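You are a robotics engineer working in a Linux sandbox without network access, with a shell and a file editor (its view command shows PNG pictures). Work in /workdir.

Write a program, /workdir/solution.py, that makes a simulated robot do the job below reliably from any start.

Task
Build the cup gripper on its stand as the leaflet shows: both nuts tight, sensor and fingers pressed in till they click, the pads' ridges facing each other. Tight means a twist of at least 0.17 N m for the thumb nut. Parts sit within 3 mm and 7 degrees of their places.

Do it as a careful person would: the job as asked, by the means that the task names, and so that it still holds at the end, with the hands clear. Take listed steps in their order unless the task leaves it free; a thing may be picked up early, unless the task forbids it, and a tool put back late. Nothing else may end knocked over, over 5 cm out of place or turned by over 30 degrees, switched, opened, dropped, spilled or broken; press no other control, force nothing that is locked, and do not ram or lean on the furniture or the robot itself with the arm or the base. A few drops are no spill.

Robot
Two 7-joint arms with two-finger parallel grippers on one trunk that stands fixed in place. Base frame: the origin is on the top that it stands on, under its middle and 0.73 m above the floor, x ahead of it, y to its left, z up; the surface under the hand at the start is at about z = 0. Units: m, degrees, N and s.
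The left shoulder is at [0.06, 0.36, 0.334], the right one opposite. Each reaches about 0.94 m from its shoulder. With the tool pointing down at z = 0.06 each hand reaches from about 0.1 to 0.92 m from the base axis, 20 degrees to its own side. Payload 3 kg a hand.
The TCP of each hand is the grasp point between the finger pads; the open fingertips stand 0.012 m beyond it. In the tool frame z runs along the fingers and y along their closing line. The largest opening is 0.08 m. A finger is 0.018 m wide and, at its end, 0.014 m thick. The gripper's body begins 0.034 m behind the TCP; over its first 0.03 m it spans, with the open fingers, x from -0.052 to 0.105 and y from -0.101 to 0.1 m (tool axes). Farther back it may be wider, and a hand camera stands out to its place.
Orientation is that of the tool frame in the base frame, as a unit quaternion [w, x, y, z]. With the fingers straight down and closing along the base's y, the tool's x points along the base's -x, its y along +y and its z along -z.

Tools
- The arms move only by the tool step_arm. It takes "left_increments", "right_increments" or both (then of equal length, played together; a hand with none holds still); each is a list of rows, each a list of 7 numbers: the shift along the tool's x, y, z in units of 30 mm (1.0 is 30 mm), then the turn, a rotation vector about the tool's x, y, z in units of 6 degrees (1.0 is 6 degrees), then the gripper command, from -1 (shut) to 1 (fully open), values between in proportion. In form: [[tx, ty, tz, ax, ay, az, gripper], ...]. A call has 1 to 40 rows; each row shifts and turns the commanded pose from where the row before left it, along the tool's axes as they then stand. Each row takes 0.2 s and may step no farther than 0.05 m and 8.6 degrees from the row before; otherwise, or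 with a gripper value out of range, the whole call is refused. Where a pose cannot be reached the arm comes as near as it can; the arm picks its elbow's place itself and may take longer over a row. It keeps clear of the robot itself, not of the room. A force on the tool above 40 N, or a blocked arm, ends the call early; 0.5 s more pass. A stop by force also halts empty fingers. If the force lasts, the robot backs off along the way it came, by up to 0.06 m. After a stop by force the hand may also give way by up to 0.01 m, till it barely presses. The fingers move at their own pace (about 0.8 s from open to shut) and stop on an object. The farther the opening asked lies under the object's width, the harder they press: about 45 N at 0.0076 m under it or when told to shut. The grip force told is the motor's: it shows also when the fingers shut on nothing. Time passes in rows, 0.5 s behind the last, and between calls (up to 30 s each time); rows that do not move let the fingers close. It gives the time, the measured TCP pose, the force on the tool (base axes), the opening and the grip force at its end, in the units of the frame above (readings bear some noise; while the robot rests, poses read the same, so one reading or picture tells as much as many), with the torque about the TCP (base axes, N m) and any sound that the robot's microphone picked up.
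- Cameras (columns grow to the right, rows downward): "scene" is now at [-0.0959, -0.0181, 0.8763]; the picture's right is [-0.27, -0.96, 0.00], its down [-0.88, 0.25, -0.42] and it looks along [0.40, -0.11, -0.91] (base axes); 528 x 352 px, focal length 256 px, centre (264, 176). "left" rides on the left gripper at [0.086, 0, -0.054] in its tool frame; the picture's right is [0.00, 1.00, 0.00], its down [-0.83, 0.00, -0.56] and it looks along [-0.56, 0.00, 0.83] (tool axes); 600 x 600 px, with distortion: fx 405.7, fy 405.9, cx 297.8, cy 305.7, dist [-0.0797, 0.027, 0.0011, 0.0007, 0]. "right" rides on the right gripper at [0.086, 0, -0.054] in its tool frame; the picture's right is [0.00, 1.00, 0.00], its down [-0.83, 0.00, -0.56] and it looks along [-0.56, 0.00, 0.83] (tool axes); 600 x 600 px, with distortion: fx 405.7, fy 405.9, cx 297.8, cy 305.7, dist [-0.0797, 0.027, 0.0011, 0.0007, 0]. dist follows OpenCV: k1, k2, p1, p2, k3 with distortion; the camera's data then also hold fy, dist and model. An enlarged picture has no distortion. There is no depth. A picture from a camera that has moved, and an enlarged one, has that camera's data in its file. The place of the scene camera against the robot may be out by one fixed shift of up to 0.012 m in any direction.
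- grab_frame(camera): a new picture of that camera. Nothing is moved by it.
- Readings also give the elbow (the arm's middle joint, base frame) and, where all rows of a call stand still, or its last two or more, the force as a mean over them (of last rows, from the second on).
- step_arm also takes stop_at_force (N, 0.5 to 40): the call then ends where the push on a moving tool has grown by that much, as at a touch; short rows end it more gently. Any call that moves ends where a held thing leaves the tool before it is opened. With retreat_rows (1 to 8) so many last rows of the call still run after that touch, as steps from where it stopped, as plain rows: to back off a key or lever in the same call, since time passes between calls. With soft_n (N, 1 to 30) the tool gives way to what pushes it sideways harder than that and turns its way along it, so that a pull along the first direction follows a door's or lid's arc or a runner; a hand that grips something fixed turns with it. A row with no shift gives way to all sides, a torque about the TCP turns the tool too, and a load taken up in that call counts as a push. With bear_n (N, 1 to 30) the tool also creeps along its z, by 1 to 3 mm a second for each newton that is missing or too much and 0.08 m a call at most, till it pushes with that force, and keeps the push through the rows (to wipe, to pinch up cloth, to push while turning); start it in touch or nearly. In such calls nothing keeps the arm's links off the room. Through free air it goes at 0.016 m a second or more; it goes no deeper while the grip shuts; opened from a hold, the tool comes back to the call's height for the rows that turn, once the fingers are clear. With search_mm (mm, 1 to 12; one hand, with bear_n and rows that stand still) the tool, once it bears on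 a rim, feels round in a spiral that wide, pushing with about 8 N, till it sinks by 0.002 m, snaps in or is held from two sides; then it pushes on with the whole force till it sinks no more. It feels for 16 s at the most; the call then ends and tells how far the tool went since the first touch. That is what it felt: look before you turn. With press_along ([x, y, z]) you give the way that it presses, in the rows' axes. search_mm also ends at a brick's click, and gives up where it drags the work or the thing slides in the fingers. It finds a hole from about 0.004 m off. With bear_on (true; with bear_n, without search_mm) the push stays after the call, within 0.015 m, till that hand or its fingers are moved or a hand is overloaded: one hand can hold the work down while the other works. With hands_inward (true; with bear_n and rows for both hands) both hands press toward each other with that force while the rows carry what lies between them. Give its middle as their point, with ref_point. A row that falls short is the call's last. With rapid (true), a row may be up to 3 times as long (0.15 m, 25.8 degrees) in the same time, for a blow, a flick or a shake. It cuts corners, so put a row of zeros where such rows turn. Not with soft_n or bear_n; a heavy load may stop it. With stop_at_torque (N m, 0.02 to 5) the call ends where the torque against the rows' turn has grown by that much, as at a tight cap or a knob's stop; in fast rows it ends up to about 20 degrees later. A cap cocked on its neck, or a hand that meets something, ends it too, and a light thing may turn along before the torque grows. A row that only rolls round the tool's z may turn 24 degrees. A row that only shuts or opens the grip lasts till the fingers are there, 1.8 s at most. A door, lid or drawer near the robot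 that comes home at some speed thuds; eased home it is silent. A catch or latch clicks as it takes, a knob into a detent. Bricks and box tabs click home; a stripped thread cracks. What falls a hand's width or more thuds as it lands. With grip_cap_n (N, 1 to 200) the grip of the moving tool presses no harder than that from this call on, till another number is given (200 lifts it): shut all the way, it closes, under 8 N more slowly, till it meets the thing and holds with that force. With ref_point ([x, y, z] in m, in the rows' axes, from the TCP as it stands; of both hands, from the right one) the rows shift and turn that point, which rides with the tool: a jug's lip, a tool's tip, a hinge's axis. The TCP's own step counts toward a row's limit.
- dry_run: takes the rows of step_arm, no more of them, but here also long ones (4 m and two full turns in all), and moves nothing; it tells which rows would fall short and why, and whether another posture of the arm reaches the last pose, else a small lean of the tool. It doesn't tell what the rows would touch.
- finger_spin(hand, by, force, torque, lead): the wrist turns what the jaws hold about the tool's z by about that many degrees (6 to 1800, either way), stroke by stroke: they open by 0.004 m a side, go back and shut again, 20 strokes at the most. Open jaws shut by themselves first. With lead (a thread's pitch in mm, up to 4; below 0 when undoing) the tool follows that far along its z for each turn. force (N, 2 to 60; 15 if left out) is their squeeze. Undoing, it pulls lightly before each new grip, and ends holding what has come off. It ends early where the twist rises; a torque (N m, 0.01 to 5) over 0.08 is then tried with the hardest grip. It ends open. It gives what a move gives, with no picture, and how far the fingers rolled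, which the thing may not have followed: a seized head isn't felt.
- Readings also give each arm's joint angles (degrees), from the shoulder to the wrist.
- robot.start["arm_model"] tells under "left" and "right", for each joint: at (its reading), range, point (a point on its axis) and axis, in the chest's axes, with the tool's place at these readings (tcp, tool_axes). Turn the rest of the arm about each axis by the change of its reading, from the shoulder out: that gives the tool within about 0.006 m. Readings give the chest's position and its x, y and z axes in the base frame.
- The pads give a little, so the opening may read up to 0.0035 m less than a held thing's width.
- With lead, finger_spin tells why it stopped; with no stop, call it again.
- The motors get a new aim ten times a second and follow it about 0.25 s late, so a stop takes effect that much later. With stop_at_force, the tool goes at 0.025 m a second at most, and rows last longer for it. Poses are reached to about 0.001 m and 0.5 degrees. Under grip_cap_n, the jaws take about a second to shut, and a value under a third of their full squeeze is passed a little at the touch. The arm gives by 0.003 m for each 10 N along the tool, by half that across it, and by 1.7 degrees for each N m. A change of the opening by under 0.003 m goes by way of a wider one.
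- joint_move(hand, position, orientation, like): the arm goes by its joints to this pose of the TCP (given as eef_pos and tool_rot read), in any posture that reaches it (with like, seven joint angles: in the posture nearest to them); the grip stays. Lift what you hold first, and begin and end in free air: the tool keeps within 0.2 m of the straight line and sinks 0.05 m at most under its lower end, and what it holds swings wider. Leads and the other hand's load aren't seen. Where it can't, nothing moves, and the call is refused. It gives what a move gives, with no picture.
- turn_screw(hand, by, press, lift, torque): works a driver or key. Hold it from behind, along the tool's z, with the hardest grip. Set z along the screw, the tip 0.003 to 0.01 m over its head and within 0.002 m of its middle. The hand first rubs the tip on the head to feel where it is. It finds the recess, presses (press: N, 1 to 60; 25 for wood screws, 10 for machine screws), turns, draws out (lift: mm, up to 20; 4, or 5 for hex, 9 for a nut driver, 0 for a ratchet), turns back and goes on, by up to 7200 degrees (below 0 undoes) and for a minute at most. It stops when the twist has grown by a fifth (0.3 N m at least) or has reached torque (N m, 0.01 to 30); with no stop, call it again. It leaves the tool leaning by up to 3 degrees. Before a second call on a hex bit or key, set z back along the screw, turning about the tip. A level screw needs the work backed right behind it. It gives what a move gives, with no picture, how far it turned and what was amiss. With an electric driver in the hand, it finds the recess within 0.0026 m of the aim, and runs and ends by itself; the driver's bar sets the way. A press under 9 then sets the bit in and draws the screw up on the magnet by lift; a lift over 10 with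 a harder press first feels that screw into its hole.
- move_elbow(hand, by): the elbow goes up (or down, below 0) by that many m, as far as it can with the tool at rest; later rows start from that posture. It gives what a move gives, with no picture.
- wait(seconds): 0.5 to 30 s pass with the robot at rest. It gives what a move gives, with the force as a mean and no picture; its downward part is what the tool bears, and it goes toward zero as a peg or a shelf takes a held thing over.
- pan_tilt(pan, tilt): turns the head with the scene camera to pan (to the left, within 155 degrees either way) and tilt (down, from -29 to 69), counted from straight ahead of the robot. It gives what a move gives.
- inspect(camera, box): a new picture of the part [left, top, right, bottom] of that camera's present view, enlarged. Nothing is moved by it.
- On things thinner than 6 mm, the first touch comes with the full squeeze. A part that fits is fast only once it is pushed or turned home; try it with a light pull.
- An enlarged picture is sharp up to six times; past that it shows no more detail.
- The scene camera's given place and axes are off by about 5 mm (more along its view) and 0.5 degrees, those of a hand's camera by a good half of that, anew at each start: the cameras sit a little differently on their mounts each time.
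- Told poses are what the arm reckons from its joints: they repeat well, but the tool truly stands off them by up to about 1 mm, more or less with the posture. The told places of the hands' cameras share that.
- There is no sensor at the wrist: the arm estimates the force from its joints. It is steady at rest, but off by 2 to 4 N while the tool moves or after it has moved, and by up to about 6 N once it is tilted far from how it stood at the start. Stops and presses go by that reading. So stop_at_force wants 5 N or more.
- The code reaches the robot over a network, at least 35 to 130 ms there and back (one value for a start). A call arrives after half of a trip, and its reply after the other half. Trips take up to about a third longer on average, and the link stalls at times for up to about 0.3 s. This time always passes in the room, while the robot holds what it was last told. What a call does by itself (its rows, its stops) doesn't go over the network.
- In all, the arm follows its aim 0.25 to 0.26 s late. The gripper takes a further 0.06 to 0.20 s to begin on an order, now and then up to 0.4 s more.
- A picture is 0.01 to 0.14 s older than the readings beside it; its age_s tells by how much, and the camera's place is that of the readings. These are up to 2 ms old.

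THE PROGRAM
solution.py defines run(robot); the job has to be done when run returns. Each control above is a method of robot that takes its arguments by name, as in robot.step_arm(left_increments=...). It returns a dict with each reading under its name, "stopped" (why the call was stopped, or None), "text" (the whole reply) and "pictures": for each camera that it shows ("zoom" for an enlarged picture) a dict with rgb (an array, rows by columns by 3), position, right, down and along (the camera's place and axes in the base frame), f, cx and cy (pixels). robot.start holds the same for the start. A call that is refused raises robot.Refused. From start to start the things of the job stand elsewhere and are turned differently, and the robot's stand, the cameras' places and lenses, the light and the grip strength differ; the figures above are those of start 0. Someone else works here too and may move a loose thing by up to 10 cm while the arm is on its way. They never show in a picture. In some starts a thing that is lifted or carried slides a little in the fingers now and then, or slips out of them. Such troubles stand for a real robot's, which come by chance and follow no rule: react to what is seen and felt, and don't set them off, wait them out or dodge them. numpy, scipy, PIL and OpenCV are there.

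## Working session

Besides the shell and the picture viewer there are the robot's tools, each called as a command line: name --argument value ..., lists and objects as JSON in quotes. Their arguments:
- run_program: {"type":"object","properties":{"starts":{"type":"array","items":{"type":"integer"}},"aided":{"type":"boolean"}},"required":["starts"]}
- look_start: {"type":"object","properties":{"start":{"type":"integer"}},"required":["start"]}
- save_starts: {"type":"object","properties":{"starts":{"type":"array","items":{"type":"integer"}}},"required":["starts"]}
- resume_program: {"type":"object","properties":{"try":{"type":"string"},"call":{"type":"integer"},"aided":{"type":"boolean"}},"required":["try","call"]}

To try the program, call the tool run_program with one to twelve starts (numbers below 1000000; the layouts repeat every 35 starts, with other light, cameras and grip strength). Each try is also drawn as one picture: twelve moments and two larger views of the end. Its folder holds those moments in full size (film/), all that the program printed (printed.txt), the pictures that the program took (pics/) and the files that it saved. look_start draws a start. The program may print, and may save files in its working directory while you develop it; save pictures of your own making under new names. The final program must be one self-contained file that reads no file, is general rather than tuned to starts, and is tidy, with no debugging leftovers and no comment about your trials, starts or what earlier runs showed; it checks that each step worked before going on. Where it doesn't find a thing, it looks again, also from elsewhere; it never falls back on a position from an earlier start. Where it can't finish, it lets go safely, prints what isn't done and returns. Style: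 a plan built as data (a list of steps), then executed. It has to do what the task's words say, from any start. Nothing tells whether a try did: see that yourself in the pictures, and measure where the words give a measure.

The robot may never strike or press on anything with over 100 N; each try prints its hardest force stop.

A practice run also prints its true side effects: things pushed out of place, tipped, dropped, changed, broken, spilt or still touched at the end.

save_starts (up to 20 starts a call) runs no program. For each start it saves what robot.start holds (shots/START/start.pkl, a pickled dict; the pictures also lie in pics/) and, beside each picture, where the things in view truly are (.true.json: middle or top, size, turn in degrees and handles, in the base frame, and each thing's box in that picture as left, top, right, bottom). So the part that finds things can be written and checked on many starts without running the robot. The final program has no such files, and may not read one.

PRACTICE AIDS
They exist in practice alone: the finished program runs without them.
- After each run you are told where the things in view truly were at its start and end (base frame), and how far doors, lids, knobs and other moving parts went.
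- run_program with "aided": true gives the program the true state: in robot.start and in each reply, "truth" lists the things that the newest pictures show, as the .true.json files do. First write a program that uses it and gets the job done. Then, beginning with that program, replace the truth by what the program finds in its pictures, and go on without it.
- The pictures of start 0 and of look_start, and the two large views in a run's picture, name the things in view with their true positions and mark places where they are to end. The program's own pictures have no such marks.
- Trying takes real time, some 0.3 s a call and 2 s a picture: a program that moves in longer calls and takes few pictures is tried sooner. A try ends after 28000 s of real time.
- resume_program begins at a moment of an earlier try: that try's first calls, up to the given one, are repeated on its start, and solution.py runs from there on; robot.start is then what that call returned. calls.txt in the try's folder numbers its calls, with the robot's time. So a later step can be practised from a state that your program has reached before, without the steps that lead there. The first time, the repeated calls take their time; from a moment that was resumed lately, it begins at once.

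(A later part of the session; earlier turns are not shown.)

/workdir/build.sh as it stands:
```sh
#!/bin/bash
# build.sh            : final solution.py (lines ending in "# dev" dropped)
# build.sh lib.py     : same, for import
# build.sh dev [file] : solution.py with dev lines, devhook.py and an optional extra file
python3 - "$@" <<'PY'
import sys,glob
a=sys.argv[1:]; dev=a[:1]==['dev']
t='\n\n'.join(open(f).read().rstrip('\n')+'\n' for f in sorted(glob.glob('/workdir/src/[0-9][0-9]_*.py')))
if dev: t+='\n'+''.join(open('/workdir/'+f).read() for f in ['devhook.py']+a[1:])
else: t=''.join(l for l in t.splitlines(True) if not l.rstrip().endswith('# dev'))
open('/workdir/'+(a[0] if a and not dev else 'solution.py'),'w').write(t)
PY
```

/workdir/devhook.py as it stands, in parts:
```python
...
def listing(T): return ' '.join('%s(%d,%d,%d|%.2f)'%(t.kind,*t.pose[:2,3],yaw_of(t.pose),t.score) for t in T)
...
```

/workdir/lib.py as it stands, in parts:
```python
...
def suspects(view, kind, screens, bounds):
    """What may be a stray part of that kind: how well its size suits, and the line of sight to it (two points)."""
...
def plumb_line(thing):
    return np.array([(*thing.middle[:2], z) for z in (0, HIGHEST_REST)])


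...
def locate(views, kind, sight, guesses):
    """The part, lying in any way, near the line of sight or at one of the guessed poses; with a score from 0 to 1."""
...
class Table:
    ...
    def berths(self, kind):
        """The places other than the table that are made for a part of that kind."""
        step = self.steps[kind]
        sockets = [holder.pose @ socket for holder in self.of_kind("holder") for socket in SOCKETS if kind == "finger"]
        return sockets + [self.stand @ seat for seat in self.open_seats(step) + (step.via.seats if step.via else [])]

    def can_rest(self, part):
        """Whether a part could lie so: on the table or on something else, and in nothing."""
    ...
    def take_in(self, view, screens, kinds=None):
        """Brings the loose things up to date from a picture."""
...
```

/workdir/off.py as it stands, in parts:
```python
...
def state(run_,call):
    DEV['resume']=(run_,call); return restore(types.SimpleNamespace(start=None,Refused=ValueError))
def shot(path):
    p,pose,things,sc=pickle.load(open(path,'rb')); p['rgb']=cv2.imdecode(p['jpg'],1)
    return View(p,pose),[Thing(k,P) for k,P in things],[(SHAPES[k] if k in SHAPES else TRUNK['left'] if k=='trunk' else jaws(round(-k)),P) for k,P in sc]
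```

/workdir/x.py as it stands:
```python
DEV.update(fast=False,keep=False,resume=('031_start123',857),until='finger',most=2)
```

```bash
cd /workdir; cat src/75_builder.py src/80_plan.py; cat devhook.py
```

```text
# ---------------------------------------------------------------- building

TIGHT = 0.17
STROKE = 55.0
RUN_DOWN = 16
NUT_OPENING = 28.0
STAND_DOUBT = (0.6, 0.6, 0.25, 0.08, 0.08, 0.2)
NUDGES = [(0, 0), (0.9, 0), (-0.9, 0), (0, 0.9), (0, -0.9)]


class Builder(Handler):
    """Fits the parts and fastens them. `holds` tells by kind and side with which arm and pose a part was let go."""

    def __init__(self, robot, steps):
        super().__init__(robot, steps)
        self.holds = collections.defaultdict(dict)

    # ---- looking at the stand

    def refit_stand(self, arm, views):
        table = self.table
        runners = [thing.solid for thing in table.assembly if RUNS[thing.kind]]
        table.stand = fit([(view, screens + runners) for view, screens in views], table.firm, arm.stand, STAND_DOUBT)

    def sight_built(self, part, views):
        """The pose in the base frame at which a built part shows now, and how well."""
        table = self.table
        others = [thing.seen_from(table.stand).solid for thing in table.built if thing is not part]
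        expected = table.stand @ (part.seat if RUNS[part.kind] else part.pose)
        pose, score = fit_along([(view, screens + others) for view, screens in views], part.shape, expected,
                                (0.7, 0.7, 0, 0, 0, 0.7), RUNS[part.kind])
        trace("  sight", part.kind, describe(table.stand, 2), "off seat", offset(table.stand @ part.seat, pose)[[0, 1, 5]], round(score, 2))  # dev
        show("hover", views[-1][0], [Thing(part.kind, pose)], views[-1][1] + others)  # dev
        table.note_run(part, inv(table.stand) @ pose)
        return pose, score

    # ---- fitting

    def go_beside(self, arm, step, seat):
        """Takes the load to where the camera can look past it at the stand."""
        above = lifted(self.table.stand @ seat, step.entry + 30) @ inv(arm.load.pose)
        asides = [frame(way * self.table.stand[:3, 1]) @ above for way in (-step.aside, step.aside)]
        obstacles = self.table.obstacles(arm)
        for pose in sorted(asides, key=lambda pose: strain(arm, obstacles, pose)):
            with contextlib.suppress(NoWay):
                return self.travel(arm, pose, onward=above)
        return self.travel(arm, above)

    def aim_at(self, arm, step, seat):
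        """Brings the load over the seat. Gives the seat's pose as the camera shows it; None if the load has slid."""
        table, load, held = self.table, arm.load, arm.load.pose
        self.go_beside(arm, step, seat)
        self.check_load(arm)
        if not near(held, load.pose, 1.5, 3):
            return None
        views = [(arm.look(apply(table.stand, table.firm.corners)), arm.screens())]
        self.refit_stand(arm, views)
        show("aside", views[0][0], table.assembly, views[0][1])  # dev
        hover = lifted(table.stand @ seat, step.entry + 6) @ inv(load.pose)
        if not (arm.move(lifted(hover, 24), lifted(hover, 10)) and arm.move(hover, stride=4, stop_at_force=12)):
            raise Setback(f"the {step.kind} did not get over its seat")
        view = arm.look(np.vstack([apply(table.stand @ seat, load.shape.corners), load.seen_from(arm.pose).corners]), 12)
        self.check_load(arm, view)
        if not near(held, load.pose, 1.5, 3):
            arm.move(lifted(hover, 24), stride=10)
            return None
        views.append((view, arm.screens()))
        self.refit_stand(arm, views)
        base = min((thing for thing in table.built if thing.kind == step.onto), key=lambda thing: gap(thing.seat, seat))
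        return self.sight_built(base, views)[0] @ inv(base.seat) @ seat

    def lower(self, arm, step, seat, drop):
        """Lowers the load into the seat, till it is `drop` above it. Tells whether it got there."""
        tool, enough = seat @ inv(arm.load.pose), drop + step.snap + 1.8
        if not arm.settle(lifted(tool, step.entry + 2)):
            return False
        aim, arm.clicked = lifted(arm.aim, -step.entry - 2), False
        if arm.move(lifted(aim, max(step.entry - 5, drop + 0.3)), stride=1.5, stop_at_force=14):
            trace("  entered", arm.pose[:3, 3] - tool[:3, 3], arm.force)  # dev
            if step.entry - 5 > drop:
                arm.move(lifted(aim, drop + 0.3), stride=4 if step.entry > 25 else 1.5, stop_at_force=14)
        trace("  lowered", arm.pose[:3, 3] - tool[:3, 3], arm.force)  # dev
        if arm.still_holds() and arm.pose[2, 3] - tool[2, 3] > max(step.entry - 3, enough):
            arm.bear_down(10, search_mm=3)
            trace("  searched", arm.pose[:3, 3] - tool[:3, 3], arm.force)  # dev
        return arm.still_holds() and arm.pose[2, 3] - tool[2, 3] < enough

    def fit_load(self, arm, step):
        """Fits the load and lets go of it. Gives its seat, or None where it cannot be fitted as it is held."""
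        table, nudges = self.table, list(NUDGES)
        for _ in range(ATTEMPTS):
            fitting = best_fitting(arm, arm.load, step, table, table.obstacles(arm))
            if fitting is None or not nudges:
                break
            trace("  fitting", describe(fitting.seat), fitting.drop, round(fitting.cost))  # dev
            with contextlib.suppress(NoWay):
                seat = self.aim_at(arm, step, fitting.seat)
                if seat is None:
                    continue
                seat = frame((*table.stand[:2, :2] @ nudges.pop(0), 0)) @ seat
                if self.lower(arm, step, seat, fitting.drop):
                    checkpoint(self, "lowered", locals())  # dev
                    if step.fasten:
                        step.fasten(self, arm, seat)
                    self.holds[step.kind][fitting.seat[0, 3] > 0] = arm, arm.aim
                    self.let_go(arm)
                    return fitting.seat
                self.check_grip(arm)
                fail_fast("not lowered")  # dev
                if not arm.move(lifted(seat, step.entry + 15) @ inv(arm.load.pose), stride=5, stop_at_force=25):
                    raise Setback(f"the {step.kind} is stuck")
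        return None

    def verify(self, arm, step, seat):
        """Looks whether the part sits in its seat, if need be from other sides too, and if so counts it as built."""
        table, shape = self.table, SHAPES[step.kind]
        view = arm.look(apply(table.stand @ seat, shape.corners), 35)
        self.refit_stand(arm, [(view, arm.screens() + [(shape, table.stand @ seat)])])
        screens = arm.screens() + [thing.solid for thing in table.assembly]
        pose, score = fit_along([(view, screens)], shape, table.stand @ seat,
                                (1, 1, 0.7, 0.5, 0.5, 2 if LOOKS[step.kind].period > 90 else 0), RUNS[step.kind])
        trace("  seat", offset(table.stand @ seat, pose), round(score, 2), "stand", describe(table.stand, 2))  # dev
        show("seat", view, [Thing(step.kind, pose)], screens)  # dev
        if score > 0.3 and is_seated(step.kind, table.stand @ seat, pose):
            table.add_built(step.kind, seat, inv(table.stand) @ pose)
        else:
            print(f"{step.name}: the {step.kind} does not show in its seat")
            fail_fast("not in seat")  # dev
            self.account_for(Thing(step.kind, table.stand @ seat), fastened=True)

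    # ---- fastening

    @staticmethod
    def stroke(arm, centre):
        """Grips the nut anew and turns it clockwise. Once it is tight, the fingers slip on it."""
        if arm.set_opening(NUT_OPENING) and arm.roll(centre, -STROKE) and arm.set_opening(0):
            if arm.width < NUT_OPENING - 9:
                raise Setback("the nut is not between the fingers")
            arm.roll(lifted(centre, -1), STROKE)

    def tighten(self, arm, centre):
        """Turns the nut till it takes a twist well above what is asked, and then once more."""
        for _ in range(6):
            self.stroke(arm, centre)
            if arm.set_opening(NUT_OPENING) and arm.roll(centre, 0) and arm.feels_twist(1.3 * TIGHT):
                self.stroke(arm, centre)
                arm.set_opening(NUT_OPENING)
                arm.roll(centre, 0)
                return
        raise Setback("the nut does not get tight")

    def screw_down(self, arm, seat):
        centre = GRIPS["nut"][0].tool(Thing("nut", seat), yaw_of(inv(seat) @ arm.aim @ POINTING_DOWN), 0)
        arm.roll(arm.aim, STROKE)
        for _ in range(RUN_DOWN):
            self.stroke(arm, centre)
        self.tighten(arm, centre)

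    def come_back(self, arm, tool, opening):
        """Brings the open jaws round a part that they have fitted."""
        self.travel(arm, backed(tool, 50), opening)
        if not (arm.move(backed(tool, 30), stride=10) and arm.move(tool, stride=4, stop_at_force=12)):
            raise Setback("the fingers met something on the way to the stand")

    def retighten(self):
        """The second nut presses the stack down a little, so the first one is tried again."""
        arm, centre = next(iter(self.holds["nut"].values()))

        def turn():
            self.come_back(arm, centre, NUT_OPENING + 4)
            self.tighten(arm, centre)
            arm.back_off()

        if not any(self.attempt("checking the first nut", turn) for _ in range(3)):
            raise Setback("the first nut could not be checked")

    def press_home(self, arm, _):
        arm.bear_down(8)
        self.check_grip(arm)

    def click_home(self, arm, _):
        for force in (10, 18, 28):
            if not arm.clicked:
                self.check_grip(arm)
                arm.bear_down(force)
        if not arm.clicked:
            raise Setback(f"the {arm.load.kind} did not click")

    # ---- setting the slides

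    def pad_runs(self):
        """Looks across the rail. Gives, by side, how far each pad stands off its place along it."""
        table, arm = self.table, self.active or self.arms[0]
        across = wrap(yaw_of(table.stand) + 90 - arm.chain.bearing(table.stand), 180)
        for turn, tilt in itertools.product((0, -25, 25), (10, 30)):
            with contextlib.suppress(NoWay):
                self.travel(arm, arm.vantage(apply(table.stand, (0, 0, 140)), across + turn, tilt, 230), FULL_OPENING)
                views = [(arm.look(np.vstack([thing.corners for thing in table.assembly])), arm.screens())]
                self.refit_stand(arm, views)
                pads = [thing for thing in table.built if thing.kind == "pad"]
                if all(self.sight_built(pad, views)[1] > 0.4 for pad in pads):
                    return {pad.seat[0, 3] > 0: pad.pose[0, 3] - pad.seat[0, 3] for pad in pads}
        raise Setback("the pads do not show on the fingers")

    def shift_pad(self, side, distance):
        """Takes hold of a pad and moves it along the rail, with its finger and its slide."""
        (arm, tool), opening = self.holds["pad"][side], GRIPS["pad"][0].width + 10
        self.come_back(arm, tool, opening)
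        arm.set_opening(0)
        arm.move(frame(distance * self.table.stand[:3, 0]) @ arm.aim, stride=1, stop_at_force=15)
        trace("  shifted", round(distance, 1), (inv(self.table.stand) @ arm.pose - inv(self.table.stand) @ tool)[:3, 3], arm.force)  # dev
        arm.set_opening(opening)
        arm.back_off()

    def set_slides(self):
        """The work may have made a slide creep along the rail. If so, it is put back."""
        for allowed in (1.3, 1.3, 1.5, 1.7, 2.0, 2.3):
            checkpoint(self, "slides")  # dev
            side, run = max(self.pad_runs().items(), key=lambda item: abs(item[1]))
            if abs(run) < allowed:
                return
            self.attempt("setting the slides", lambda: self.shift_pad(side, -run))
        raise Setback("a slide does not stay in its place")

    # ---- setbacks

    def account_for(self, stray, fastened=False):
        """Looks for a stray part. It counts as built if it sits in its seat as it should, and else as loose."""
        table, step = self.table, self.table.steps[stray.kind]
        part = self.track_down(stray)
        if part is None:
            return
        pose, period = inv(table.stand) @ part.pose, LOOKS[part.kind].period
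        for seat in table.open_seats(step) if fastened or not step.fasten else ():
            yaw = yaw_of(inv(seat) @ pose)
            seat = seat @ level(yaw=min(step.turns, key=lambda turn: abs(wrap(turn - yaw))) if period > 90 else yaw)
            if is_seated(part.kind, seat, pose):
                table.add_built(part.kind, seat, pose)
                return
        table.merge([part], table.loose)

    def recover(self, stray):
        """Brings the working hand into free air after a setback, and looks for a part that has gone astray."""
        arm = self.active
        low = arm is not None and arm.aim[2, 3] < 200
        if arm and arm.load:
            if not arm.still_holds() or low and not arm.move(lifted(arm.aim, 45), stride=5, stop_at_force=20):
                stray = arm.load.seen_from(arm.pose)
                self.let_go(arm)
        elif low:
            arm.set_opening(max(arm.opening, arm.width + RELEASE * (arm.opening == 0)))
            here, behind = (self.table.obstacles(arm).hand_room(backed(arm.aim, way), arm.width) for way in (0, 50))
            if behind >= min(here, 0):
                arm.back_off()
        if stray:
            self.account_for(stray)

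    def attempt(self, name, action):
        """Tells whether the action went without a setback."""
        try:
            action()
        except Setback as setback:
            print(f"{name}: {setback}")
            fail_fast(setback)  # dev
            with contextlib.suppress(Setback):
                self.recover(setback.stray)
            return False
        return True

    # ---- the steps of the plan

    def hand_with(self, choose):
        """The arm that holds a part; if none does, one is picked first."""
        return self.active if self.active and self.active.load else self.pick(choose)

    def advance(self, step):
        """Fetches a part of the step and fits it; or else moves it, or what is in its way, to a better place.

        Parts that cannot be taken as they seem to lie are forgotten, so that they are sought anew."""
        def choose():
            parts = self.table.of_kind(step.kind)[:self.table.expected[step.kind]]
            return self.useful_grasp(parts) or self.any_grasp(parts) or next(filter(None, map(self.clearing_grasp, parts)), None)

        try:
            arm = self.hand_with(choose)
        except NoWay:
            self.table.loose = [thing for thing in self.table.loose if thing.kind != step.kind]
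            raise
        stage = self.stage(arm.load)
        seat = self.fit_load(arm, stage) if stage.kind == step.kind else None
        if seat is None:
            self.put_down(arm)
        elif stage is step:
            self.verify(arm, step, seat)
        else:
            self.table.loose.append(Thing(step.kind, self.table.stand @ seat, EXAMINED))

    def add_parts(self, step):
        table, searches = self.table, [LOOKOUTS, MORE_LOOKOUTS] * 3
        for arm in self.arms:
            arm.shunned.clear()
        for _ in range(ATTEMPTS * len(step.seats)):
            if not table.open_seats(step):
                return
            checkpoint(self, step.kind)  # dev
            if table.of_kind(step.kind) or self.active and self.active.load:
                self.attempt(step.name, lambda: self.advance(step))
            elif searches:
                self.attempt(step.name, lambda: self.search_table([step.kind], searches.pop(0)))
            else:
                raise Setback(f"no {step.kind} is to be seen")
        if table.open_seats(step):
            raise Setback("it did not work in many attempts")

    def will_be_shut_in(self, part):
        """Whether the part gets harder to take once the parts before it are on the stand."""
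        table = self.table
        earlier = list(itertools.takewhile(lambda kind: kind != part.kind, table.steps))
        more = [Thing(kind, table.stand @ seat) for kind in earlier for seat in table.open_seats(table.steps[kind])]
        gone = [thing for thing in table.loose if thing.kind in earlier]
        tier = next((tier for tier in TIERS if self.any_grasp([part], [tier], gone)), None)
        return tier is not None and not self.any_grasp([part], [tier], gone, more)

    def make_room(self):
        """Moves parts that lie close to the stand away while they can still be reached."""
        table = self.table

        def choose():
            return self.any_grasp([thing for thing in table.loose if thing.kind in GRIPS and thing.kind != "finger"
                                   and gap(thing.pose, table.stand) < 190 and self.will_be_shut_in(thing)])

        for _ in range(ATTEMPTS):
            if not (self.active and self.active.load or choose()):
                return
            checkpoint(self, "room")  # dev
            self.attempt("making room", lambda: self.put_down(self.hand_with(choose)))

    def withdraw(self):
        """Leaves what is still held on the table, and takes the hand away."""
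        for _ in range(3):
            if self.active and self.active.load:
                self.attempt("letting go", lambda: self.put_down(self.active))
        for _ in range(2):
            self.attempt("withdrawing", self.park)
# -------------------------------------------------------------------- plan

@dataclass(frozen=True)
class Step:
    """One picture of the leaflet.

    seats:  where its parts go, in the stand's frame (x along the rods)
    onto:   the part that guides them in
    entry:  how far above its seat a part meets that guide
    drop:   how far it may slide down by itself, where the hand cannot follow
    snap:   the last bit of the way, which takes `fasten`
    turns:  the turns in the seat that make no difference
    lean:   how far from upright the hand may be
    aside:  how far to the side the part is held to look past it
    rolls:  the turns of the hand that must be within reach
    via:    where a part that lies on its side is stood up first"""
    name: str
    kind: str
    seats: list
    onto: str
    entry: float
    drop: float = 2
    snap: float = 0
    fasten: object = None
    turns: tuple = (0, 180)
    lean: float = 26
    aside: float = 55
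    rolls: tuple = ()
    via: object = None

    def carry_out(self, builder):
        builder.add_parts(self)


@dataclass(frozen=True)
class Chore:
    """Work between the pictures of the leaflet."""
    name: str
    carry_out: object


def pair(x, z):
    return [level(-x, 0, z), level(x, 0, z, 180)]


LOOSELY = Step("standing the sensor up in its hole", "sensor", [level(z=102.3)], "cover", entry=6.7, drop=6, lean=50)
PLAN = [
    Chore("looking over the table", Builder.survey),
    Chore("making room round the stand", Builder.make_room),
    Step("adapter disc", "disc", [level(z=28)], "stand", entry=87, drop=50, lean=14),
    Step("light ring", "ring", [level(z=40)], "stand", entry=75, drop=38, lean=14),
    Step("motor block", "motor", [level(z=50)], "stand", entry=65, drop=12),
    Chore("making room under the rail", Builder.make_room),
    Step("rail housing", "rail", [level(z=80)], "stand", entry=35, aside=85),
    Step("pinion", "pinion", [level(z=88)], "motor", entry=10, drop=8, lean=14),
    Step("toothed slides", "slide", pair(50, 88), "rail", entry=11, turns=(0,)),
    Step("end stops", "stop", pair(72.5, 88), "rail", entry=11),
    Step("cover plate", "cover", [level(z=99)], "stand", entry=16, aside=75),
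    Step("thumb nuts", "nut", pair(ROD, 109), "stand", entry=6, snap=3.6, lean=3,
         fasten=Builder.screw_down, rolls=(-STROKE, STROKE)),
    Chore("checking the first nut", Builder.retighten),
    Step("cup sensor", "sensor", [level(z=100.5)], "cover", entry=8.5, snap=2, lean=40,
         fasten=Builder.click_home, via=LOOSELY),
    Step("fingers", "finger", pair(50, 95.7), "slide", entry=15, snap=2, lean=47, fasten=Builder.click_home),
    Step("cup pads", "pad", pair(50, 137.5), "finger", entry=30, snap=3, turns=(0,), fasten=Builder.press_home),
    Chore("setting the slides", Builder.set_slides),
]


def run(robot):
    builder = Builder(robot, [step for step in PLAN if isinstance(step, Step)])
    builder = resumed(robot) or builder  # dev
    for done, step in enumerate(PLAN):
        if done < DEV["step"]: continue  # dev
        DEV["step"] = done  # dev
        try:
            step.carry_out(builder)
        except (Setback, robot.Refused) as trouble:
            print(f"Stopped at {step.name}: {trouble}. Not done: {', '.join(rest.name for rest in PLAN[done:])}.")
            break
    else:
        print("The cup gripper is built.")
    builder.withdraw()

# ---- dev hooks
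import pickle,os,sys,time,traceback
np.set_printoptions(precision=2,suppress=True,linewidth=220)
DEV=dict(n=0,calls=0,fast=False,resume=None,t=0,after=None,keep=False,step=0,seen=set())
LOG=open('log.txt','w'); TRUTH=open('truth.txt','w')
def trace(*a): print('%4d'%DEV['t'],*a,file=LOG,flush=True)
def listing(T): return ' '.join('%s(%d,%d,%d|%.2f)'%(t.kind,*t.pose[:2,3],yaw_of(t.pose),t.score) for t in T)
def describe(P,n=0):
    if P[2,2]<0: return '[%d %d %d yaw %d tilt %d]'%(*P[:3,3],np.degrees(np.arctan2(-P[0,1],P[1,1])),np.degrees(np.arcsin(P[2,0])))
    return str(np.round([*P[:3,3],yaw_of(P)],n))
def sound(arm): return [l for l in arm.text.split('\n') if 'sound' in l.lower() or 'hear' in l.lower()]
def show(tag,view,things,screens=()):
    im=(255*(view.rgb[:,:,::-1]/255.)**.7).astype('u1').copy()
    for k,t in enumerate(things):
        px=view.outline(t.shape,t.pose,list(screens)+[o.solid for o in things if o is not t and len(things)<20 and tag=='aside'])[1]
        for u,v in px: cv2.circle(im,(int(round(u*16)),int(round(v*16))),12,(255,0,255),-1,cv2.LINE_AA,4)
        if tag=='round' and len(px): cv2.putText(im,'%s %.2f'%(t.kind,t.score),tuple(int(c) for c in px.mean(0)),0,.45,(0,255,255),1,cv2.LINE_AA)
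    DEV['n']+=1; name='o%03d_%s_%s'%(DEV['n'],tag,things[0].kind if tag not in('round','aside') else '')
    cv2.imwrite(name+'.jpg',im); trace('   #',name)
    if tag!='round' or DEV['keep']: pickle.dump((dict(jpg=cv2.imencode('.png' if DEV['keep'] else '.jpg',view.rgb,[1,95])[1],f=view.f,cx=view.centre[0]+.5,cy=view.centre[1]+.5),view.pose,[(t.kind,t.pose) for t in things],[(next((k for k in SHAPES if SHAPES[k] is b),None) or ('trunk' if b in TRUNK.values() else float(2*b.solids[0].outline[:,1].max())),p) for b,p in screens]),open(name+'.pkl','wb'))
class Counted:
    def __init__(s,robot): s.r=robot; s.start=robot.start; s.Refused=robot.Refused
    def __getattr__(s,name):
        def f(**k):
            DEV['calls']+=1; r=getattr(s.r,name)(**k); DEV['t']=r.get('time',DEV['t'])
            for t in r.get('truth') or []:
                key=(t['name'],*np.round(np.array(t['centre'])/.004),round(t['tilt']/10))
                if key not in DEV['seen']: DEV['seen'].add(key); print('%4d'%DEV['t'],t['name'],np.round(np.array(t['centre'])*1000,1),t['yaw'],t['tilt'],file=TRUTH,flush=True)
            extra={k:v for k,v in r.items() if not k.startswith(('left','right','chest','head','every row','stopped')) and 'times;' not in k and 'stops so far' not in k and k not in('stopped','text','time','pictures','truth')}
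            if extra: trace('   EXTRA',name,extra)
            elif name!='dry_run' and any(w in r.get('text','') for w in ('click','thud','crack')): trace('   TEXT',r['text'][:150],r['text'][-150:])
            return r
        return f
def flat(x):
    if isinstance(x,Thing): return ('T',type(x).__name__,{k:flat(v) for k,v in vars(x).items()})
    if isinstance(x,Grip): return ('G',vars(x))
    return [flat(y) for y in x] if isinstance(x,list) else x
def unflat(x):
    if isinstance(x,tuple) and x[0]=='T': return globals()[x[1]](**{k:unflat(v) for k,v in x[2].items()})
    if isinstance(x,tuple) and x[0]=='G': return Grip(**{k:v for k,v in x[1].items() if k!='x'})
    return [unflat(y) for y in x] if isinstance(x,list) else x
def checkpoint(b,tag,loc=None):
    for a in b.arms: a.call('wait',seconds=.5) if a is b.active and tag=='lowered' else None
    trace('== checkpoint',tag,'call',DEV['calls'])
    pickle.dump(dict(table={k:flat(v) for k,v in vars(b.table).items() if k!='steps'},arms=[{k:flat(v) for k,v in vars(a).items() if k not in('robot','chain','reply')} for a in b.arms],
      active=b.active and b.active.name,step=DEV['step'],holds={k:{s:(a.name,c) for s,(a,c) in d.items()} for k,d in b.holds.items()},model=DEV['start'],seat=loc and loc.get('seat'),fseat=loc and loc['fitting'].seat),open('state%d.pkl'%DEV['calls'],'wb'))
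    if DEV.get('until')==tag or DEV.get('until')==(tag,loc and loc['step'].kind): raise SystemExit
def fail_fast(e):
    trace('SETBACK',e)
    DEV['setbacks']=DEV.get('setbacks',0)+1
    if DEV['fast'] or DEV['setbacks']>DEV.get('most',9): raise SystemExit
def restore(robot):
    run_,call=DEV['resume']; S=pickle.load(open('/workdir/runs/%s/state%d.pkl'%(run_,call),'rb'))
    robot.start=DEV['start']=S['model']; b=Builder(robot,[s for s in PLAN if isinstance(s,Step)]); DEV['calls']=call
    vars(b.table).update({k:unflat(v) for k,v in S['table'].items()})
    for a,d in zip(b.arms,S['arms']): vars(a).update({k:unflat(v) for k,v in d.items()})
    arm={a.name:a for a in b.arms}
    b.active=arm.get(S['active']); b.S=S; b.holds.update({k:{s:(arm[n],c) for s,(n,c) in d.items()} for k,d in S.get('holds',{}).items()}); b.holds['nut'].update({i:(arm[n],c) for i,(n,c) in enumerate(S.get('nuts',[]))})
    if 'step' in S: DEV['step']=S['step']
    else:
        for t in b.table.built[1:]: b.table.expected[t.kind]-=1
        DEV['step']=next(i for i,s in enumerate(PLAN) if isinstance(s,Step) and b.table.open_seats(s))
    for a in b.arms: a.stand=a.stand if a.stand is not None else level(359.8,-149.4,0,90)
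    return b
def resumed(robot):
    if not DEV['resume']: return None
    b=restore(robot)
    if DEV['after']: DEV['after'](b)
    return b
real_run=run
def run(robot):
    robot=Counted(robot)
    if robot.start['time']<1: DEV['resume']=None
    if DEV['resume']: robot.start=pickle.load(open('/workdir/runs/%s/state%d.pkl'%DEV['resume'],'rb'))['model']
    DEV['start']={k:v for k,v in robot.start.items() if k!='truth'}
    try: real_run(robot)
    except SystemExit: pass
    except Exception: trace('CRASH',traceback.format_exc()); print('crash',traceback.format_exc()[-600:])
    finally: trace('end',DEV['calls'])
```

```bash
cd /workdir; echo "DEV.update(fast=False,keep=False)" > x.py; ./build.sh lib.py; ./build.sh dev x_drop.py; export OMP_NUM_THREADS=1; cat off.py; ls runs/031_start111 | head -30; cat > /tmp/t_v.py <<'E'
import sys; sys.path.insert(0,'/workdir')
from off import *
import glob,time
f=sorted(glob.glob('/workdir/runs/031_start106/o*locate*.pkl'))[:3]; print(f)
E
python3 /tmp/t_v.py
```

```text
# offline access to a checkpoint: b=state(run,call)
import os,types,pickle
os.chdir('/tmp'); src=open('/workdir/lib.py').read()+open('/workdir/devhook.py').read(); exec(src); os.chdir('/workdir')
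def state(run_,call):
    DEV['resume']=(run_,call); return restore(types.SimpleNamespace(start=None,Refused=ValueError))
def shot(path):
    p,pose,things,sc=pickle.load(open(path,'rb')); p['rgb']=cv2.imdecode(p['jpg'],1)
    return View(p,pose),[Thing(k,P) for k,P in things],[(SHAPES[k] if k in SHAPES else TRUNK['left'] if k=='trunk' else jaws(round(-k)),P) for k,P in sc]
calls.txt
film
film.png
log.txt
o001_stand_stand.jpg
o001_stand_stand.pkl
o002_stand_stand.jpg
o002_stand_stand.pkl
o003_stand_stand.jpg
o003_stand_stand.pkl
o004_stand_stand.jpg
o004_stand_stand.pkl
o005_stand_stand.jpg
o005_stand_stand.pkl
o006_round_.jpg
o007_round_.jpg
o008_round_.jpg
o009_round_.jpg
o010_round_.jpg
o011_round_.jpg
o012_round_.jpg
o013_round_.jpg
o014_round_.jpg
o015_round_.jpg
o016_round_.jpg
o017_round_.jpg
o018_stand_stand.jpg
o018_stand_stand.pkl
o019_stand_stand.jpg
o019_stand_stand.pkl
['/workdir/runs/031_start106/o195_locate_finger.pkl', '/workdir/runs/031_start106/o196_locate_finger.pkl', '/workdir/runs/031_start106/o197_locate_finger.pkl']
```

```bash
cd /workdir; export OMP_NUM_THREADS=1; cat > /tmp/t_v.py <<'E'
import sys; sys.path.insert(0,'/workdir')
from off import *
import glob,time
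f=sorted(glob.glob('/workdir/runs/031_start106/o*locate*.pkl'))[:3]
sts=sorted(int(x.split('state')[1][:-4]) for x in glob.glob('/workdir/runs/031_start106/state*.pkl')); print(sts)
b=state('031_start106',sts[-1])
S=[shot(x) for x in f]
views=[(v,sc) for v,_,sc in S]; part=S[0][1][0]; print(part.middle)
t=time.time(); p=locate(views,'finger',plumb_line(part),b.table.berths('finger')); print(p.middle,p.score,time.time()-t, b.table.can_rest(p))
print(suspects(views[0][0],'finger',views[0][1],b.table.bounds))
b.table.take_in(views[0][0],views[0][1]); print(listing(b.table.loose))
b.table.take_in(views[0][0],views[0][1],{'sensor'}); print(listing(b.table.loose))
E
python3 /tmp/t_v.py 2>&1 | tail
```

```text
[107, 139, 144, 181, 186, 219, 224, 259, 264, 300, 305, 345, 350, 380, 385, 415, 420, 451, 456, 492, 526, 531, 563, 646, 675, 705, 814, 843, 875, 880, 913, 944, 950]
[556.67 -96.54   5.76]
[556.7  -96.21   5.4 ] 0.6852084130977837 4.619735956192017 False
[(np.float64(0.7528375382986131), array([[563.54, -94.33,   0.  ],
       [435.82, -88.35, 135.  ]]))]
finger(533,-69,-57|2.00) holder(482,-130,96|0.63) pad(228,126,-107|0.72) pad(404,-342,-89|0.67)
finger(533,-69,-57|2.00) holder(482,-130,96|0.63) pad(228,126,-107|0.72) pad(404,-342,-89|0.67)
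```

run_program --starts '[201,213,204,218]' --aided true

```text
start 201: the program ran to its end; ended at 2048 s after 1505 calls; force stops 0; side effects: none; picture: runs/033_start201/film.png
truly, at the start (base frame, m): adapter disc middle [0.396, 0.393, 0.006], turned -136.0 degrees; light ring middle [0.453, 0.268, 0.005], turned 164.0 degrees; motor block middle [0.2, 0.236, 0.024], turned 55.0 degrees; rail housing middle [0.355, 0.167, 0.009], turned -105.0 degrees; cover plate middle [0.045, 0.097, 0.005], turned -25.0 degrees; toothed slide middle [0.362, -0.105, 0.011], turned -16.0 degrees; cup pad middle [0.197, -0.349, 0.017], turned -27.0 degrees; toothed slide middle [0.194, -0.033, 0.011], turned -83.0 degrees; end stop middle [0.53, 0.314, 0.011], turned 116.0 degrees; cup pad middle [0.405, 0.027, 0.017], turned 23.0 degrees; gripper finger middle [0.346, -0.192, 0.048], turned -80.0 degrees; gripper finger middle [0.368, -0.314, 0.048], turned -80.0 degrees; cup sensor middle [0.489, -0.246, 0.016], turned -133.0 degrees; leaflet middle [0.627, 0.017, 0.133], turned -94.0 degrees; parts holder middle [0.357, -0.253, 0.012], turned -80.0 degrees; notebook middle [0.61, 0.47, 0.007], turned -78.0 degrees
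truly, at the end (base frame, m): light ring middle [0.309, 0.0, 0.045], turned -90.0 degrees; rail housing middle [0.31, 0.0, 0.089], turned 89.0 degrees; cover plate middle [0.311, 0.001, 0.104], turned 90.0 degrees; toothed slide middle [0.31, 0.016, 0.099], turned 89.0 degrees; end stop middle [0.311, 0.071, 0.099], turned -91.0 degrees; cup pad middle [0.197, -0.349, 0.017], turned -27.0 degrees; toothed slide middle [0.31, -0.016, 0.099], turned -90.0 degrees; end stop middle [0.31, -0.073, 0.099], turned 91.0 degrees; thumb nut middle [0.2, -0.198, 0.008], turned -151.0 degrees; gripper finger middle [0.346, -0.192, 0.048], turned -80.0 degrees; gripper finger middle [0.368, -0.314, 0.048], turned -80.0 degrees; cup sensor middle [0.489, -0.246, 0.016], turned -133.0 degrees; leaflet middle [0.627, 0.017, 0.133], turned -94.0 degrees; parts holder middle [0.357, -0.253, 0.012], turned -80.0 degrees
adapter disc: the disc slipped out
light ring: the ring did not come up
motor block: the motor slipped out
motor block: no way to take the part was found
rail housing: the rail slipped out
rail housing: the rail is not as it seemed
rail housing: the rail is not as it seemed
pinion: the pinion slipped out
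pinion: no way to take the part was found
toothed slides: the slide slipped out
toothed slides: the left hand was stopped on its way
end stops: the stop slipped out
end stops: the stop does not show in its seat
cover plate: the cover slipped out

start 213: the program ran to its end; ended at 1413 s after 1091 calls; force stops 0; side effects: none; picture: runs/033_start213/film.png
truly, at the start (base frame, m): adapter disc middle [0.14, 0.141, 0.006], turned 174.0 degrees; light ring middle [0.377, 0.417, 0.005], turned -154.0 degrees; motor block middle [0.249, 0.383, 0.024], turned 37.0 degrees; rail housing middle [0.251, 0.087, 0.009], turned -87.0 degrees; cover plate middle [0.357, 0.22, 0.005], turned 102.0 degrees; pinion middle [0.45, 0.479, 0.005], turned 41.0 degrees; toothed slide middle [0.03, -0.12, 0.011], turned -8.0 degrees; end stop middle [0.348, 0.314, 0.011], turned -10.0 degrees; cup pad middle [0.517, -0.339, 0.017], turned -113.0 degrees; toothed slide middle [0.313, -0.076, 0.011], turned 30.0 degrees; end stop middle [0.413, 0.34, 0.011], turned -175.0 degrees; cup pad middle [0.157, -0.154, 0.017], turned 70.0 degrees; thumb nut middle [0.509, 0.139, 0.008], turned 112.0 degrees; gripper finger middle [0.507, -0.037, 0.048], turned -103.0 degrees; thumb nut middle [0.178, -0.102, 0.008], turned 95.0 degrees; gripper finger middle [0.478, -0.158, 0.048], turned -103.0 degrees
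truly, at the end (base frame, m): adapter disc middle [0.36, 0.1, 0.034], turned -91.0 degrees; light ring middle [0.36, 0.099, 0.045], turned 90.0 degrees; motor block middle [0.36, 0.101, 0.074], turned -91.0 degrees; rail housing middle [0.36, 0.101, 0.089], turned 89.0 degrees; cover plate middle [0.36, 0.099, 0.104], turned 91.0 degrees; pinion middle [0.36, 0.101, 0.093], turned 46.0 degrees; toothed slide middle [0.36, 0.116, 0.099], turned 89.0 degrees; end stop middle [0.361, 0.173, 0.099], turned 89.0 degrees; cup pad middle [0.517, -0.339, 0.017], turned -113.0 degrees; toothed slide middle [0.36, 0.083, 0.099], turned -91.0 degrees; end stop middle [0.359, 0.028, 0.099], turned 89.0 degrees; cup pad middle [0.157, -0.154, 0.017], turned 70.0 degrees; thumb nut middle [0.509, 0.139, 0.008], turned 112.0 degrees; gripper finger middle [0.507, -0.037, 0.048], turned -103.0 degrees; thumb nut middle [0.178, -0.102, 0.008], turned 95.0 degrees; gripper finger middle [0.478, -0.158, 0.048], turned -103.0 degrees
adapter disc: the disc slipped out
adapter disc: no place was found for the disc
light ring: the ring slipped out
motor block: the motor slipped out
rail housing: the right hand was stopped on its way
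pinion: the pinion slipped out
toothed slides: the slide slipped out
toothed slides: the slide slipped out
end stops: the left hand was stopped on its way
end stops: the stop slipped out
cover plate: the cover slipped out

start 204: the program ran to its end; ended at 3111 s after 2261 calls; force stops 0; side effects: grip pad is still touched; picture: runs/033_start204/film.png
truly, at the start (base frame, m): adapter disc middle [0.181, -0.154, 0.006], turned -94.0 degrees; light ring middle [0.145, 0.244, 0.005], turned -29.0 degrees; motor block middle [0.136, -0.021, 0.024], turned 134.0 degrees; rail housing middle [0.333, 0.217, 0.009], turned 93.0 degrees; cover plate middle [0.471, 0.003, 0.005], turned -40.0 degrees; toothed slide middle [0.266, 0.042, 0.011], turned 1.0 degrees; cup pad middle [0.283, -0.031, 0.017], turned -98.0 degrees; toothed slide middle [0.408, -0.427, 0.011], turned 26.0 degrees; cup pad middle [0.161, -0.246, 0.017], turned 18.0 degrees; thumb nut middle [0.262, -0.286, 0.008], turned -170.0 degrees; gripper finger middle [0.447, -0.229, 0.048], turned -115.0 degrees; thumb nut middle [0.314, -0.143, 0.008], turned 28.0 degrees; gripper finger middle [0.395, -0.341, 0.048], turned -115.0 degrees; cup sensor middle [0.517, -0.375, 0.016], turned -148.0 degrees; leaflet middle [0.659, 0.026, 0.133], turned -91.0 degrees; parts holder middle [0.421, -0.285, 0.012], turned -115.0 degrees
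truly, at the end (base frame, m): motor block middle [0.36, -0.05, 0.074], turned 90.0 degrees; rail housing middle [0.361, -0.051, 0.089], turned 89.0 degrees; cover plate middle [0.36, -0.049, 0.103], turned -90.0 degrees; toothed slide middle [0.361, -0.062, 0.099], turned -90.0 degrees; cup pad middle [0.362, -0.004, 0.155], turned 90.0 degrees; toothed slide middle [0.361, -0.034, 0.099], turned 90.0 degrees; cup pad middle [0.363, -0.094, 0.185], turned -91.0 degrees; thumb nut middle [0.36, -0.03, 0.116], turned 80.0 degrees; gripper finger middle [0.361, -0.096, 0.132], turned -90.0 degrees; thumb nut middle [0.36, -0.07, 0.116], turned -113.0 degrees; parts holder middle [0.421, -0.285, 0.012], turned -115.0 degrees; leaflet middle [0.659, 0.026, 0.133], turned -91.0 degrees
end stops: the stop does not show in its seat
thumb nuts: the nut slipped out
cup sensor: the sensor slipped out
fingers: the left hand was stopped on its way
fingers: the left hand was stopped on its way
cup pads: the left hand was stopped on its way

start 218: the program ran to its end; ended at 1891 s after 1448 calls; force stops 1, the hardest at 40 N; side effects: none; picture: runs/033_start218/film.png
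truly, at the start (base frame, m): adapter disc middle [0.333, 0.169, 0.006], turned -126.0 degrees; light ring middle [0.465, 0.261, 0.005], turned 71.0 degrees; motor block middle [0.218, 0.373, 0.024], turned 78.0 degrees; rail housing middle [0.318, 0.516, 0.009], turned 169.0 degrees; cover plate middle [0.45, 0.15, 0.005], turned -29.0 degrees; toothed slide middle [0.429, -0.33, 0.011], turned -27.0 degrees; cup pad middle [0.276, 0.079, 0.017], turned 151.0 degrees; toothed slide middle [0.098, -0.089, 0.011], turned 52.0 degrees; end stop middle [0.536, 0.254, 0.011], turned 139.0 degrees; cup pad middle [0.177, -0.045, 0.017], turned -170.0 degrees; thumb nut middle [0.154, -0.192, 0.008], turned -112.0 degrees; gripper finger middle [0.32, -0.076, 0.048], turned -69.0 degrees; thumb nut middle [0.48, -0.003, 0.008], turned 89.0 degrees; gripper finger middle [0.364, -0.191, 0.048], turned -69.0 degrees; parts holder middle [0.342, -0.134, 0.012], turned -69.0 degrees; leaflet middle [0.682, 0.064, 0.133], turned -94.0 degrees
truly, at the end (base frame, m): adapter disc middle [0.36, 0.05, 0.034], turned -90.0 degrees; light ring middle [0.36, 0.051, 0.045], turned -91.0 degrees; motor block middle [0.36, 0.051, 0.074], turned 89.0 degrees; rail housing middle [0.361, 0.051, 0.089], turned 90.0 degrees; cover plate middle [0.361, 0.05, 0.103], turned -90.0 degrees; toothed slide middle [0.361, 0.067, 0.099], turned 90.0 degrees; end stop middle [0.361, 0.122, 0.099], turned 89.0 degrees; cup pad middle [0.362, 0.097, 0.155], turned 90.0 degrees; toothed slide middle [0.361, 0.035, 0.099], turned -90.0 degrees; end stop middle [0.361, -0.021, 0.099], turned 89.0 degrees; cup pad middle [0.362, 0.004, 0.155], turned -91.0 degrees; thumb nut middle [0.36, 0.07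, 0.116], turned 86.0 degrees; gripper finger middle [0.361, 0.001, 0.132], turned -90.0 degrees; thumb nut middle [0.36, 0.03, 0.116], turned 21.0 degrees; gripper finger middle [0.361, 0.101, 0.132], turned -91.0 degrees; cup sensor middle [0.361, 0.05, 0.117], turned -22.0 degrees
thumb nuts: the nut slipped out
fingers: the finger slipped out
fingers: the right hand was stopped on its way
fingers: the finger is no longer where it was
cup pads: the left hand was stopped on its way
cup pads: the pad slipped out
The cup gripper is built.
```

```bash
cd /workdir; cat > lg.sh <<'E'
#!/bin/bash
# lg.sh run from to
awk -v a=${2:-0} -v b=${3:-99999} '$1+0>=a && $1+0<=b' runs/$1/log.txt | grep -v '  #' | grep -v ' dry ' | cut -c1-${W:-190} | uniq
E
chmod +x lg.sh; for r in 201 213 204 218; do echo == $r; grep -n -E 'FORCED|SETBACK|CRASH|end [0-9]' runs/033_start$r/log.txt | cut -c1-140; done; cat runs/033_start204/printed.txt | tail
```

```text
== 201
110: 207 FORCED DROP hover disc [309.99  -1.22 126.68]
113: 211 SETBACK the disc slipped out
143: 250 SETBACK the ring did not come up
235: 390 FORCED DROP beside motor [364.68   0.22 169.56]
238: 394 SETBACK the motor slipped out
253: 416 SETBACK no way to take the part was found
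339: 518 FORCED DROP beside rail [394.78  -0.09 153.75]
342: 522 SETBACK the rail slipped out
444: 712 SETBACK the rail is not as it seemed
504: 791 SETBACK the rail is not as it seemed
670:1050 FORCED DROP beside pinion [365.02  -0.44 133.02]
674:1054 SETBACK the pinion slipped out
689:1073 SETBACK no way to take the part was found
859:1302 FORCED DROP beside slide [255.73 -16.17 139.93]
863:1306 SETBACK the slide slipped out
973:1425 FORCED DROP way slide [319.14 121.73 136.08]
976:1429 SETBACK the left hand was stopped on its way
1186:1715 FORCED DROP hover stop [310.45 -72.99 116.01]
1189:1718 SETBACK the stop slipped out
1323:1853 SETBACK not in seat
1360:1914 FORCED DROP beside cover [65.34 87.58 68.77]
1363:1919 SETBACK the cover slipped out
1439:2047 end 1505
== 213
137: 231 FORCED DROP beside disc [414.31 101.49 150.94]
141: 235 SETBACK the disc slipped out
190: 296 SETBACK not lowered
208: 306 SETBACK not lowered
225: 315 SETBACK not lowered
243: 324 SETBACK not lowered
261: 335 SETBACK not lowered
304: 378 SETBACK no place was found for the disc
323: 392 SETBACK not lowered
341: 401 SETBACK not lowered
358: 411 SETBACK not lowered
376: 420 SETBACK not lowered
400: 442 SETBACK not lowered
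487: 548 FORCED DROP hover ring [360.66  99.53 126.63]
490: 552 SETBACK the ring slipped out
529: 628 FORCED DROP beside motor [414.32  99.11 168.34]
532: 631 SETBACK the motor slipped out
643: 800 FORCED DROP way rail [324.98 -60.83  84.68]
646: 803 SETBACK the right hand was stopped on its way
774: 976 FORCED DROP hover pinion [359.61 100.68 109.59]
777: 980 SETBACK the pinion slipped out
817:1037 FORCED DROP hover slide [359.85  84.12 115.73]
820:1041 SETBACK the slide slipped out
850:1085 FORCED DROP lift slide [  58.25 -123.86   80.8 ]
853:1089 SETBACK the slide slipped out
943:1199 FORCED DROP way stop [441.34 303.92  93.98]
946:1203 SETBACK the left hand was stopped on its way
1031:1312 FORCED DROP hover stop [359.77 173.53 116.35]
1034:1316 SETBACK the stop slipped out
1077:1387 FORCED DROP hover cover [359.46 100.79 126.25]
1080:1391 SETBACK the cover slipped out
1095:1412 end 1091
== 204
555: 622 SETBACK not in seat
704: 753 FORCED DROP beside nut [415.63 -30.05 152.82]
708: 756 SETBACK the nut slipped out
1042:1229 FORCED DROP beside sensor [415.56 -49.69 154.66]
1046:1233 SETBACK the sensor slipped out
1199:1397 FORCED DROP way finger [ 372.01 -314.89  155.57]
1203:1400 SETBACK the left hand was stopped on its way
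1299:1532 FORCED DROP way finger [ 274.   -274.89   88.9 ]
1302:1535 SETBACK the left hand was stopped on its way
1444:1684 FORCED DROP way pad [415.67  13.86 256.52]
1448:1687 SETBACK the left hand was stopped on its way
1659:1955 SETBACK not lowered
1683:1987 SETBACK not lowered
1707:2015 SETBACK not lowered
1730:2046 SETBACK not lowered
1753:2073 SETBACK not lowered
1808:2133 SETBACK not lowered
1831:2161 SETBACK not lowered
1854:2192 SETBACK not lowered
1877:2222 SETBACK not lowered
1901:2251 SETBACK not lowered
1956:2308 SETBACK not lowered
1979:2336 SETBACK not lowered
2003:2365 SETBACK not lowered
2026:2393 SETBACK not lowered
2049:2421 SETBACK not lowered
2104:2478 SETBACK not lowered
2128:2507 SETBACK not lowered
2151:2535 SETBACK not lowered
2174:2564 SETBACK not lowered
2197:2592 SETBACK not lowered
2253:2649 SETBACK not lowered
2276:2677 SETBACK not lowered
2299:2705 SETBACK not lowered
2322:2733 SETBACK not lowered
2345:2761 SETBACK not lowered
2400:2821 SETBACK not lowered
2423:2849 SETBACK not lowered
2447:2880 SETBACK not lowered
2470:2908 SETBACK not lowered
2493:2939 SETBACK not lowered
2548:2996 SETBACK not lowered
2571:3024 SETBACK not lowered
2595:3053 SETBACK not lowered
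2619:3082 SETBACK not lowered
2642:3110 SETBACK not lowered
2643:3110 end 2261
== 218
578: 693 FORCED DROP hover nut [360.58  29.67 129.09]
587: 698 SETBACK not lowered
719: 874 FORCED DROP beside nut [ 167.9  -188.77   82.33]
722: 878 SETBACK the nut slipped out
945:1171 FORCED DROP hover sensor [360.55  49.53 129.75]
955:1175 SETBACK not lowered
1011:1222 FORCED DROP beside finger [414.5  100.36 176.12]
1015:1225 SETBACK the finger slipped out
1110:1351 FORCED DROP way finger [531.63  20.87  81.42]
1113:1354 SETBACK the right hand was stopped on its way
1200:1464 SETBACK the finger is no longer where it was
1350:1655 FORCED DROP way pad [209.06 -40.15 118.47]
1354:1658 SETBACK the left hand was stopped on its way
1448:1808 FORCED DROP hover pad [361.03  96.88 190.09]
1451:1811 SETBACK the pad slipped out
1517:1891 end 1448
end stops: the stop does not show in its seat
thumb nuts: the nut slipped out
cup sensor: the sensor slipped out
fingers: the left hand was stopped on its way
fingers: the left hand was stopped on its way
cup pads: the left hand was stopped on its way
```

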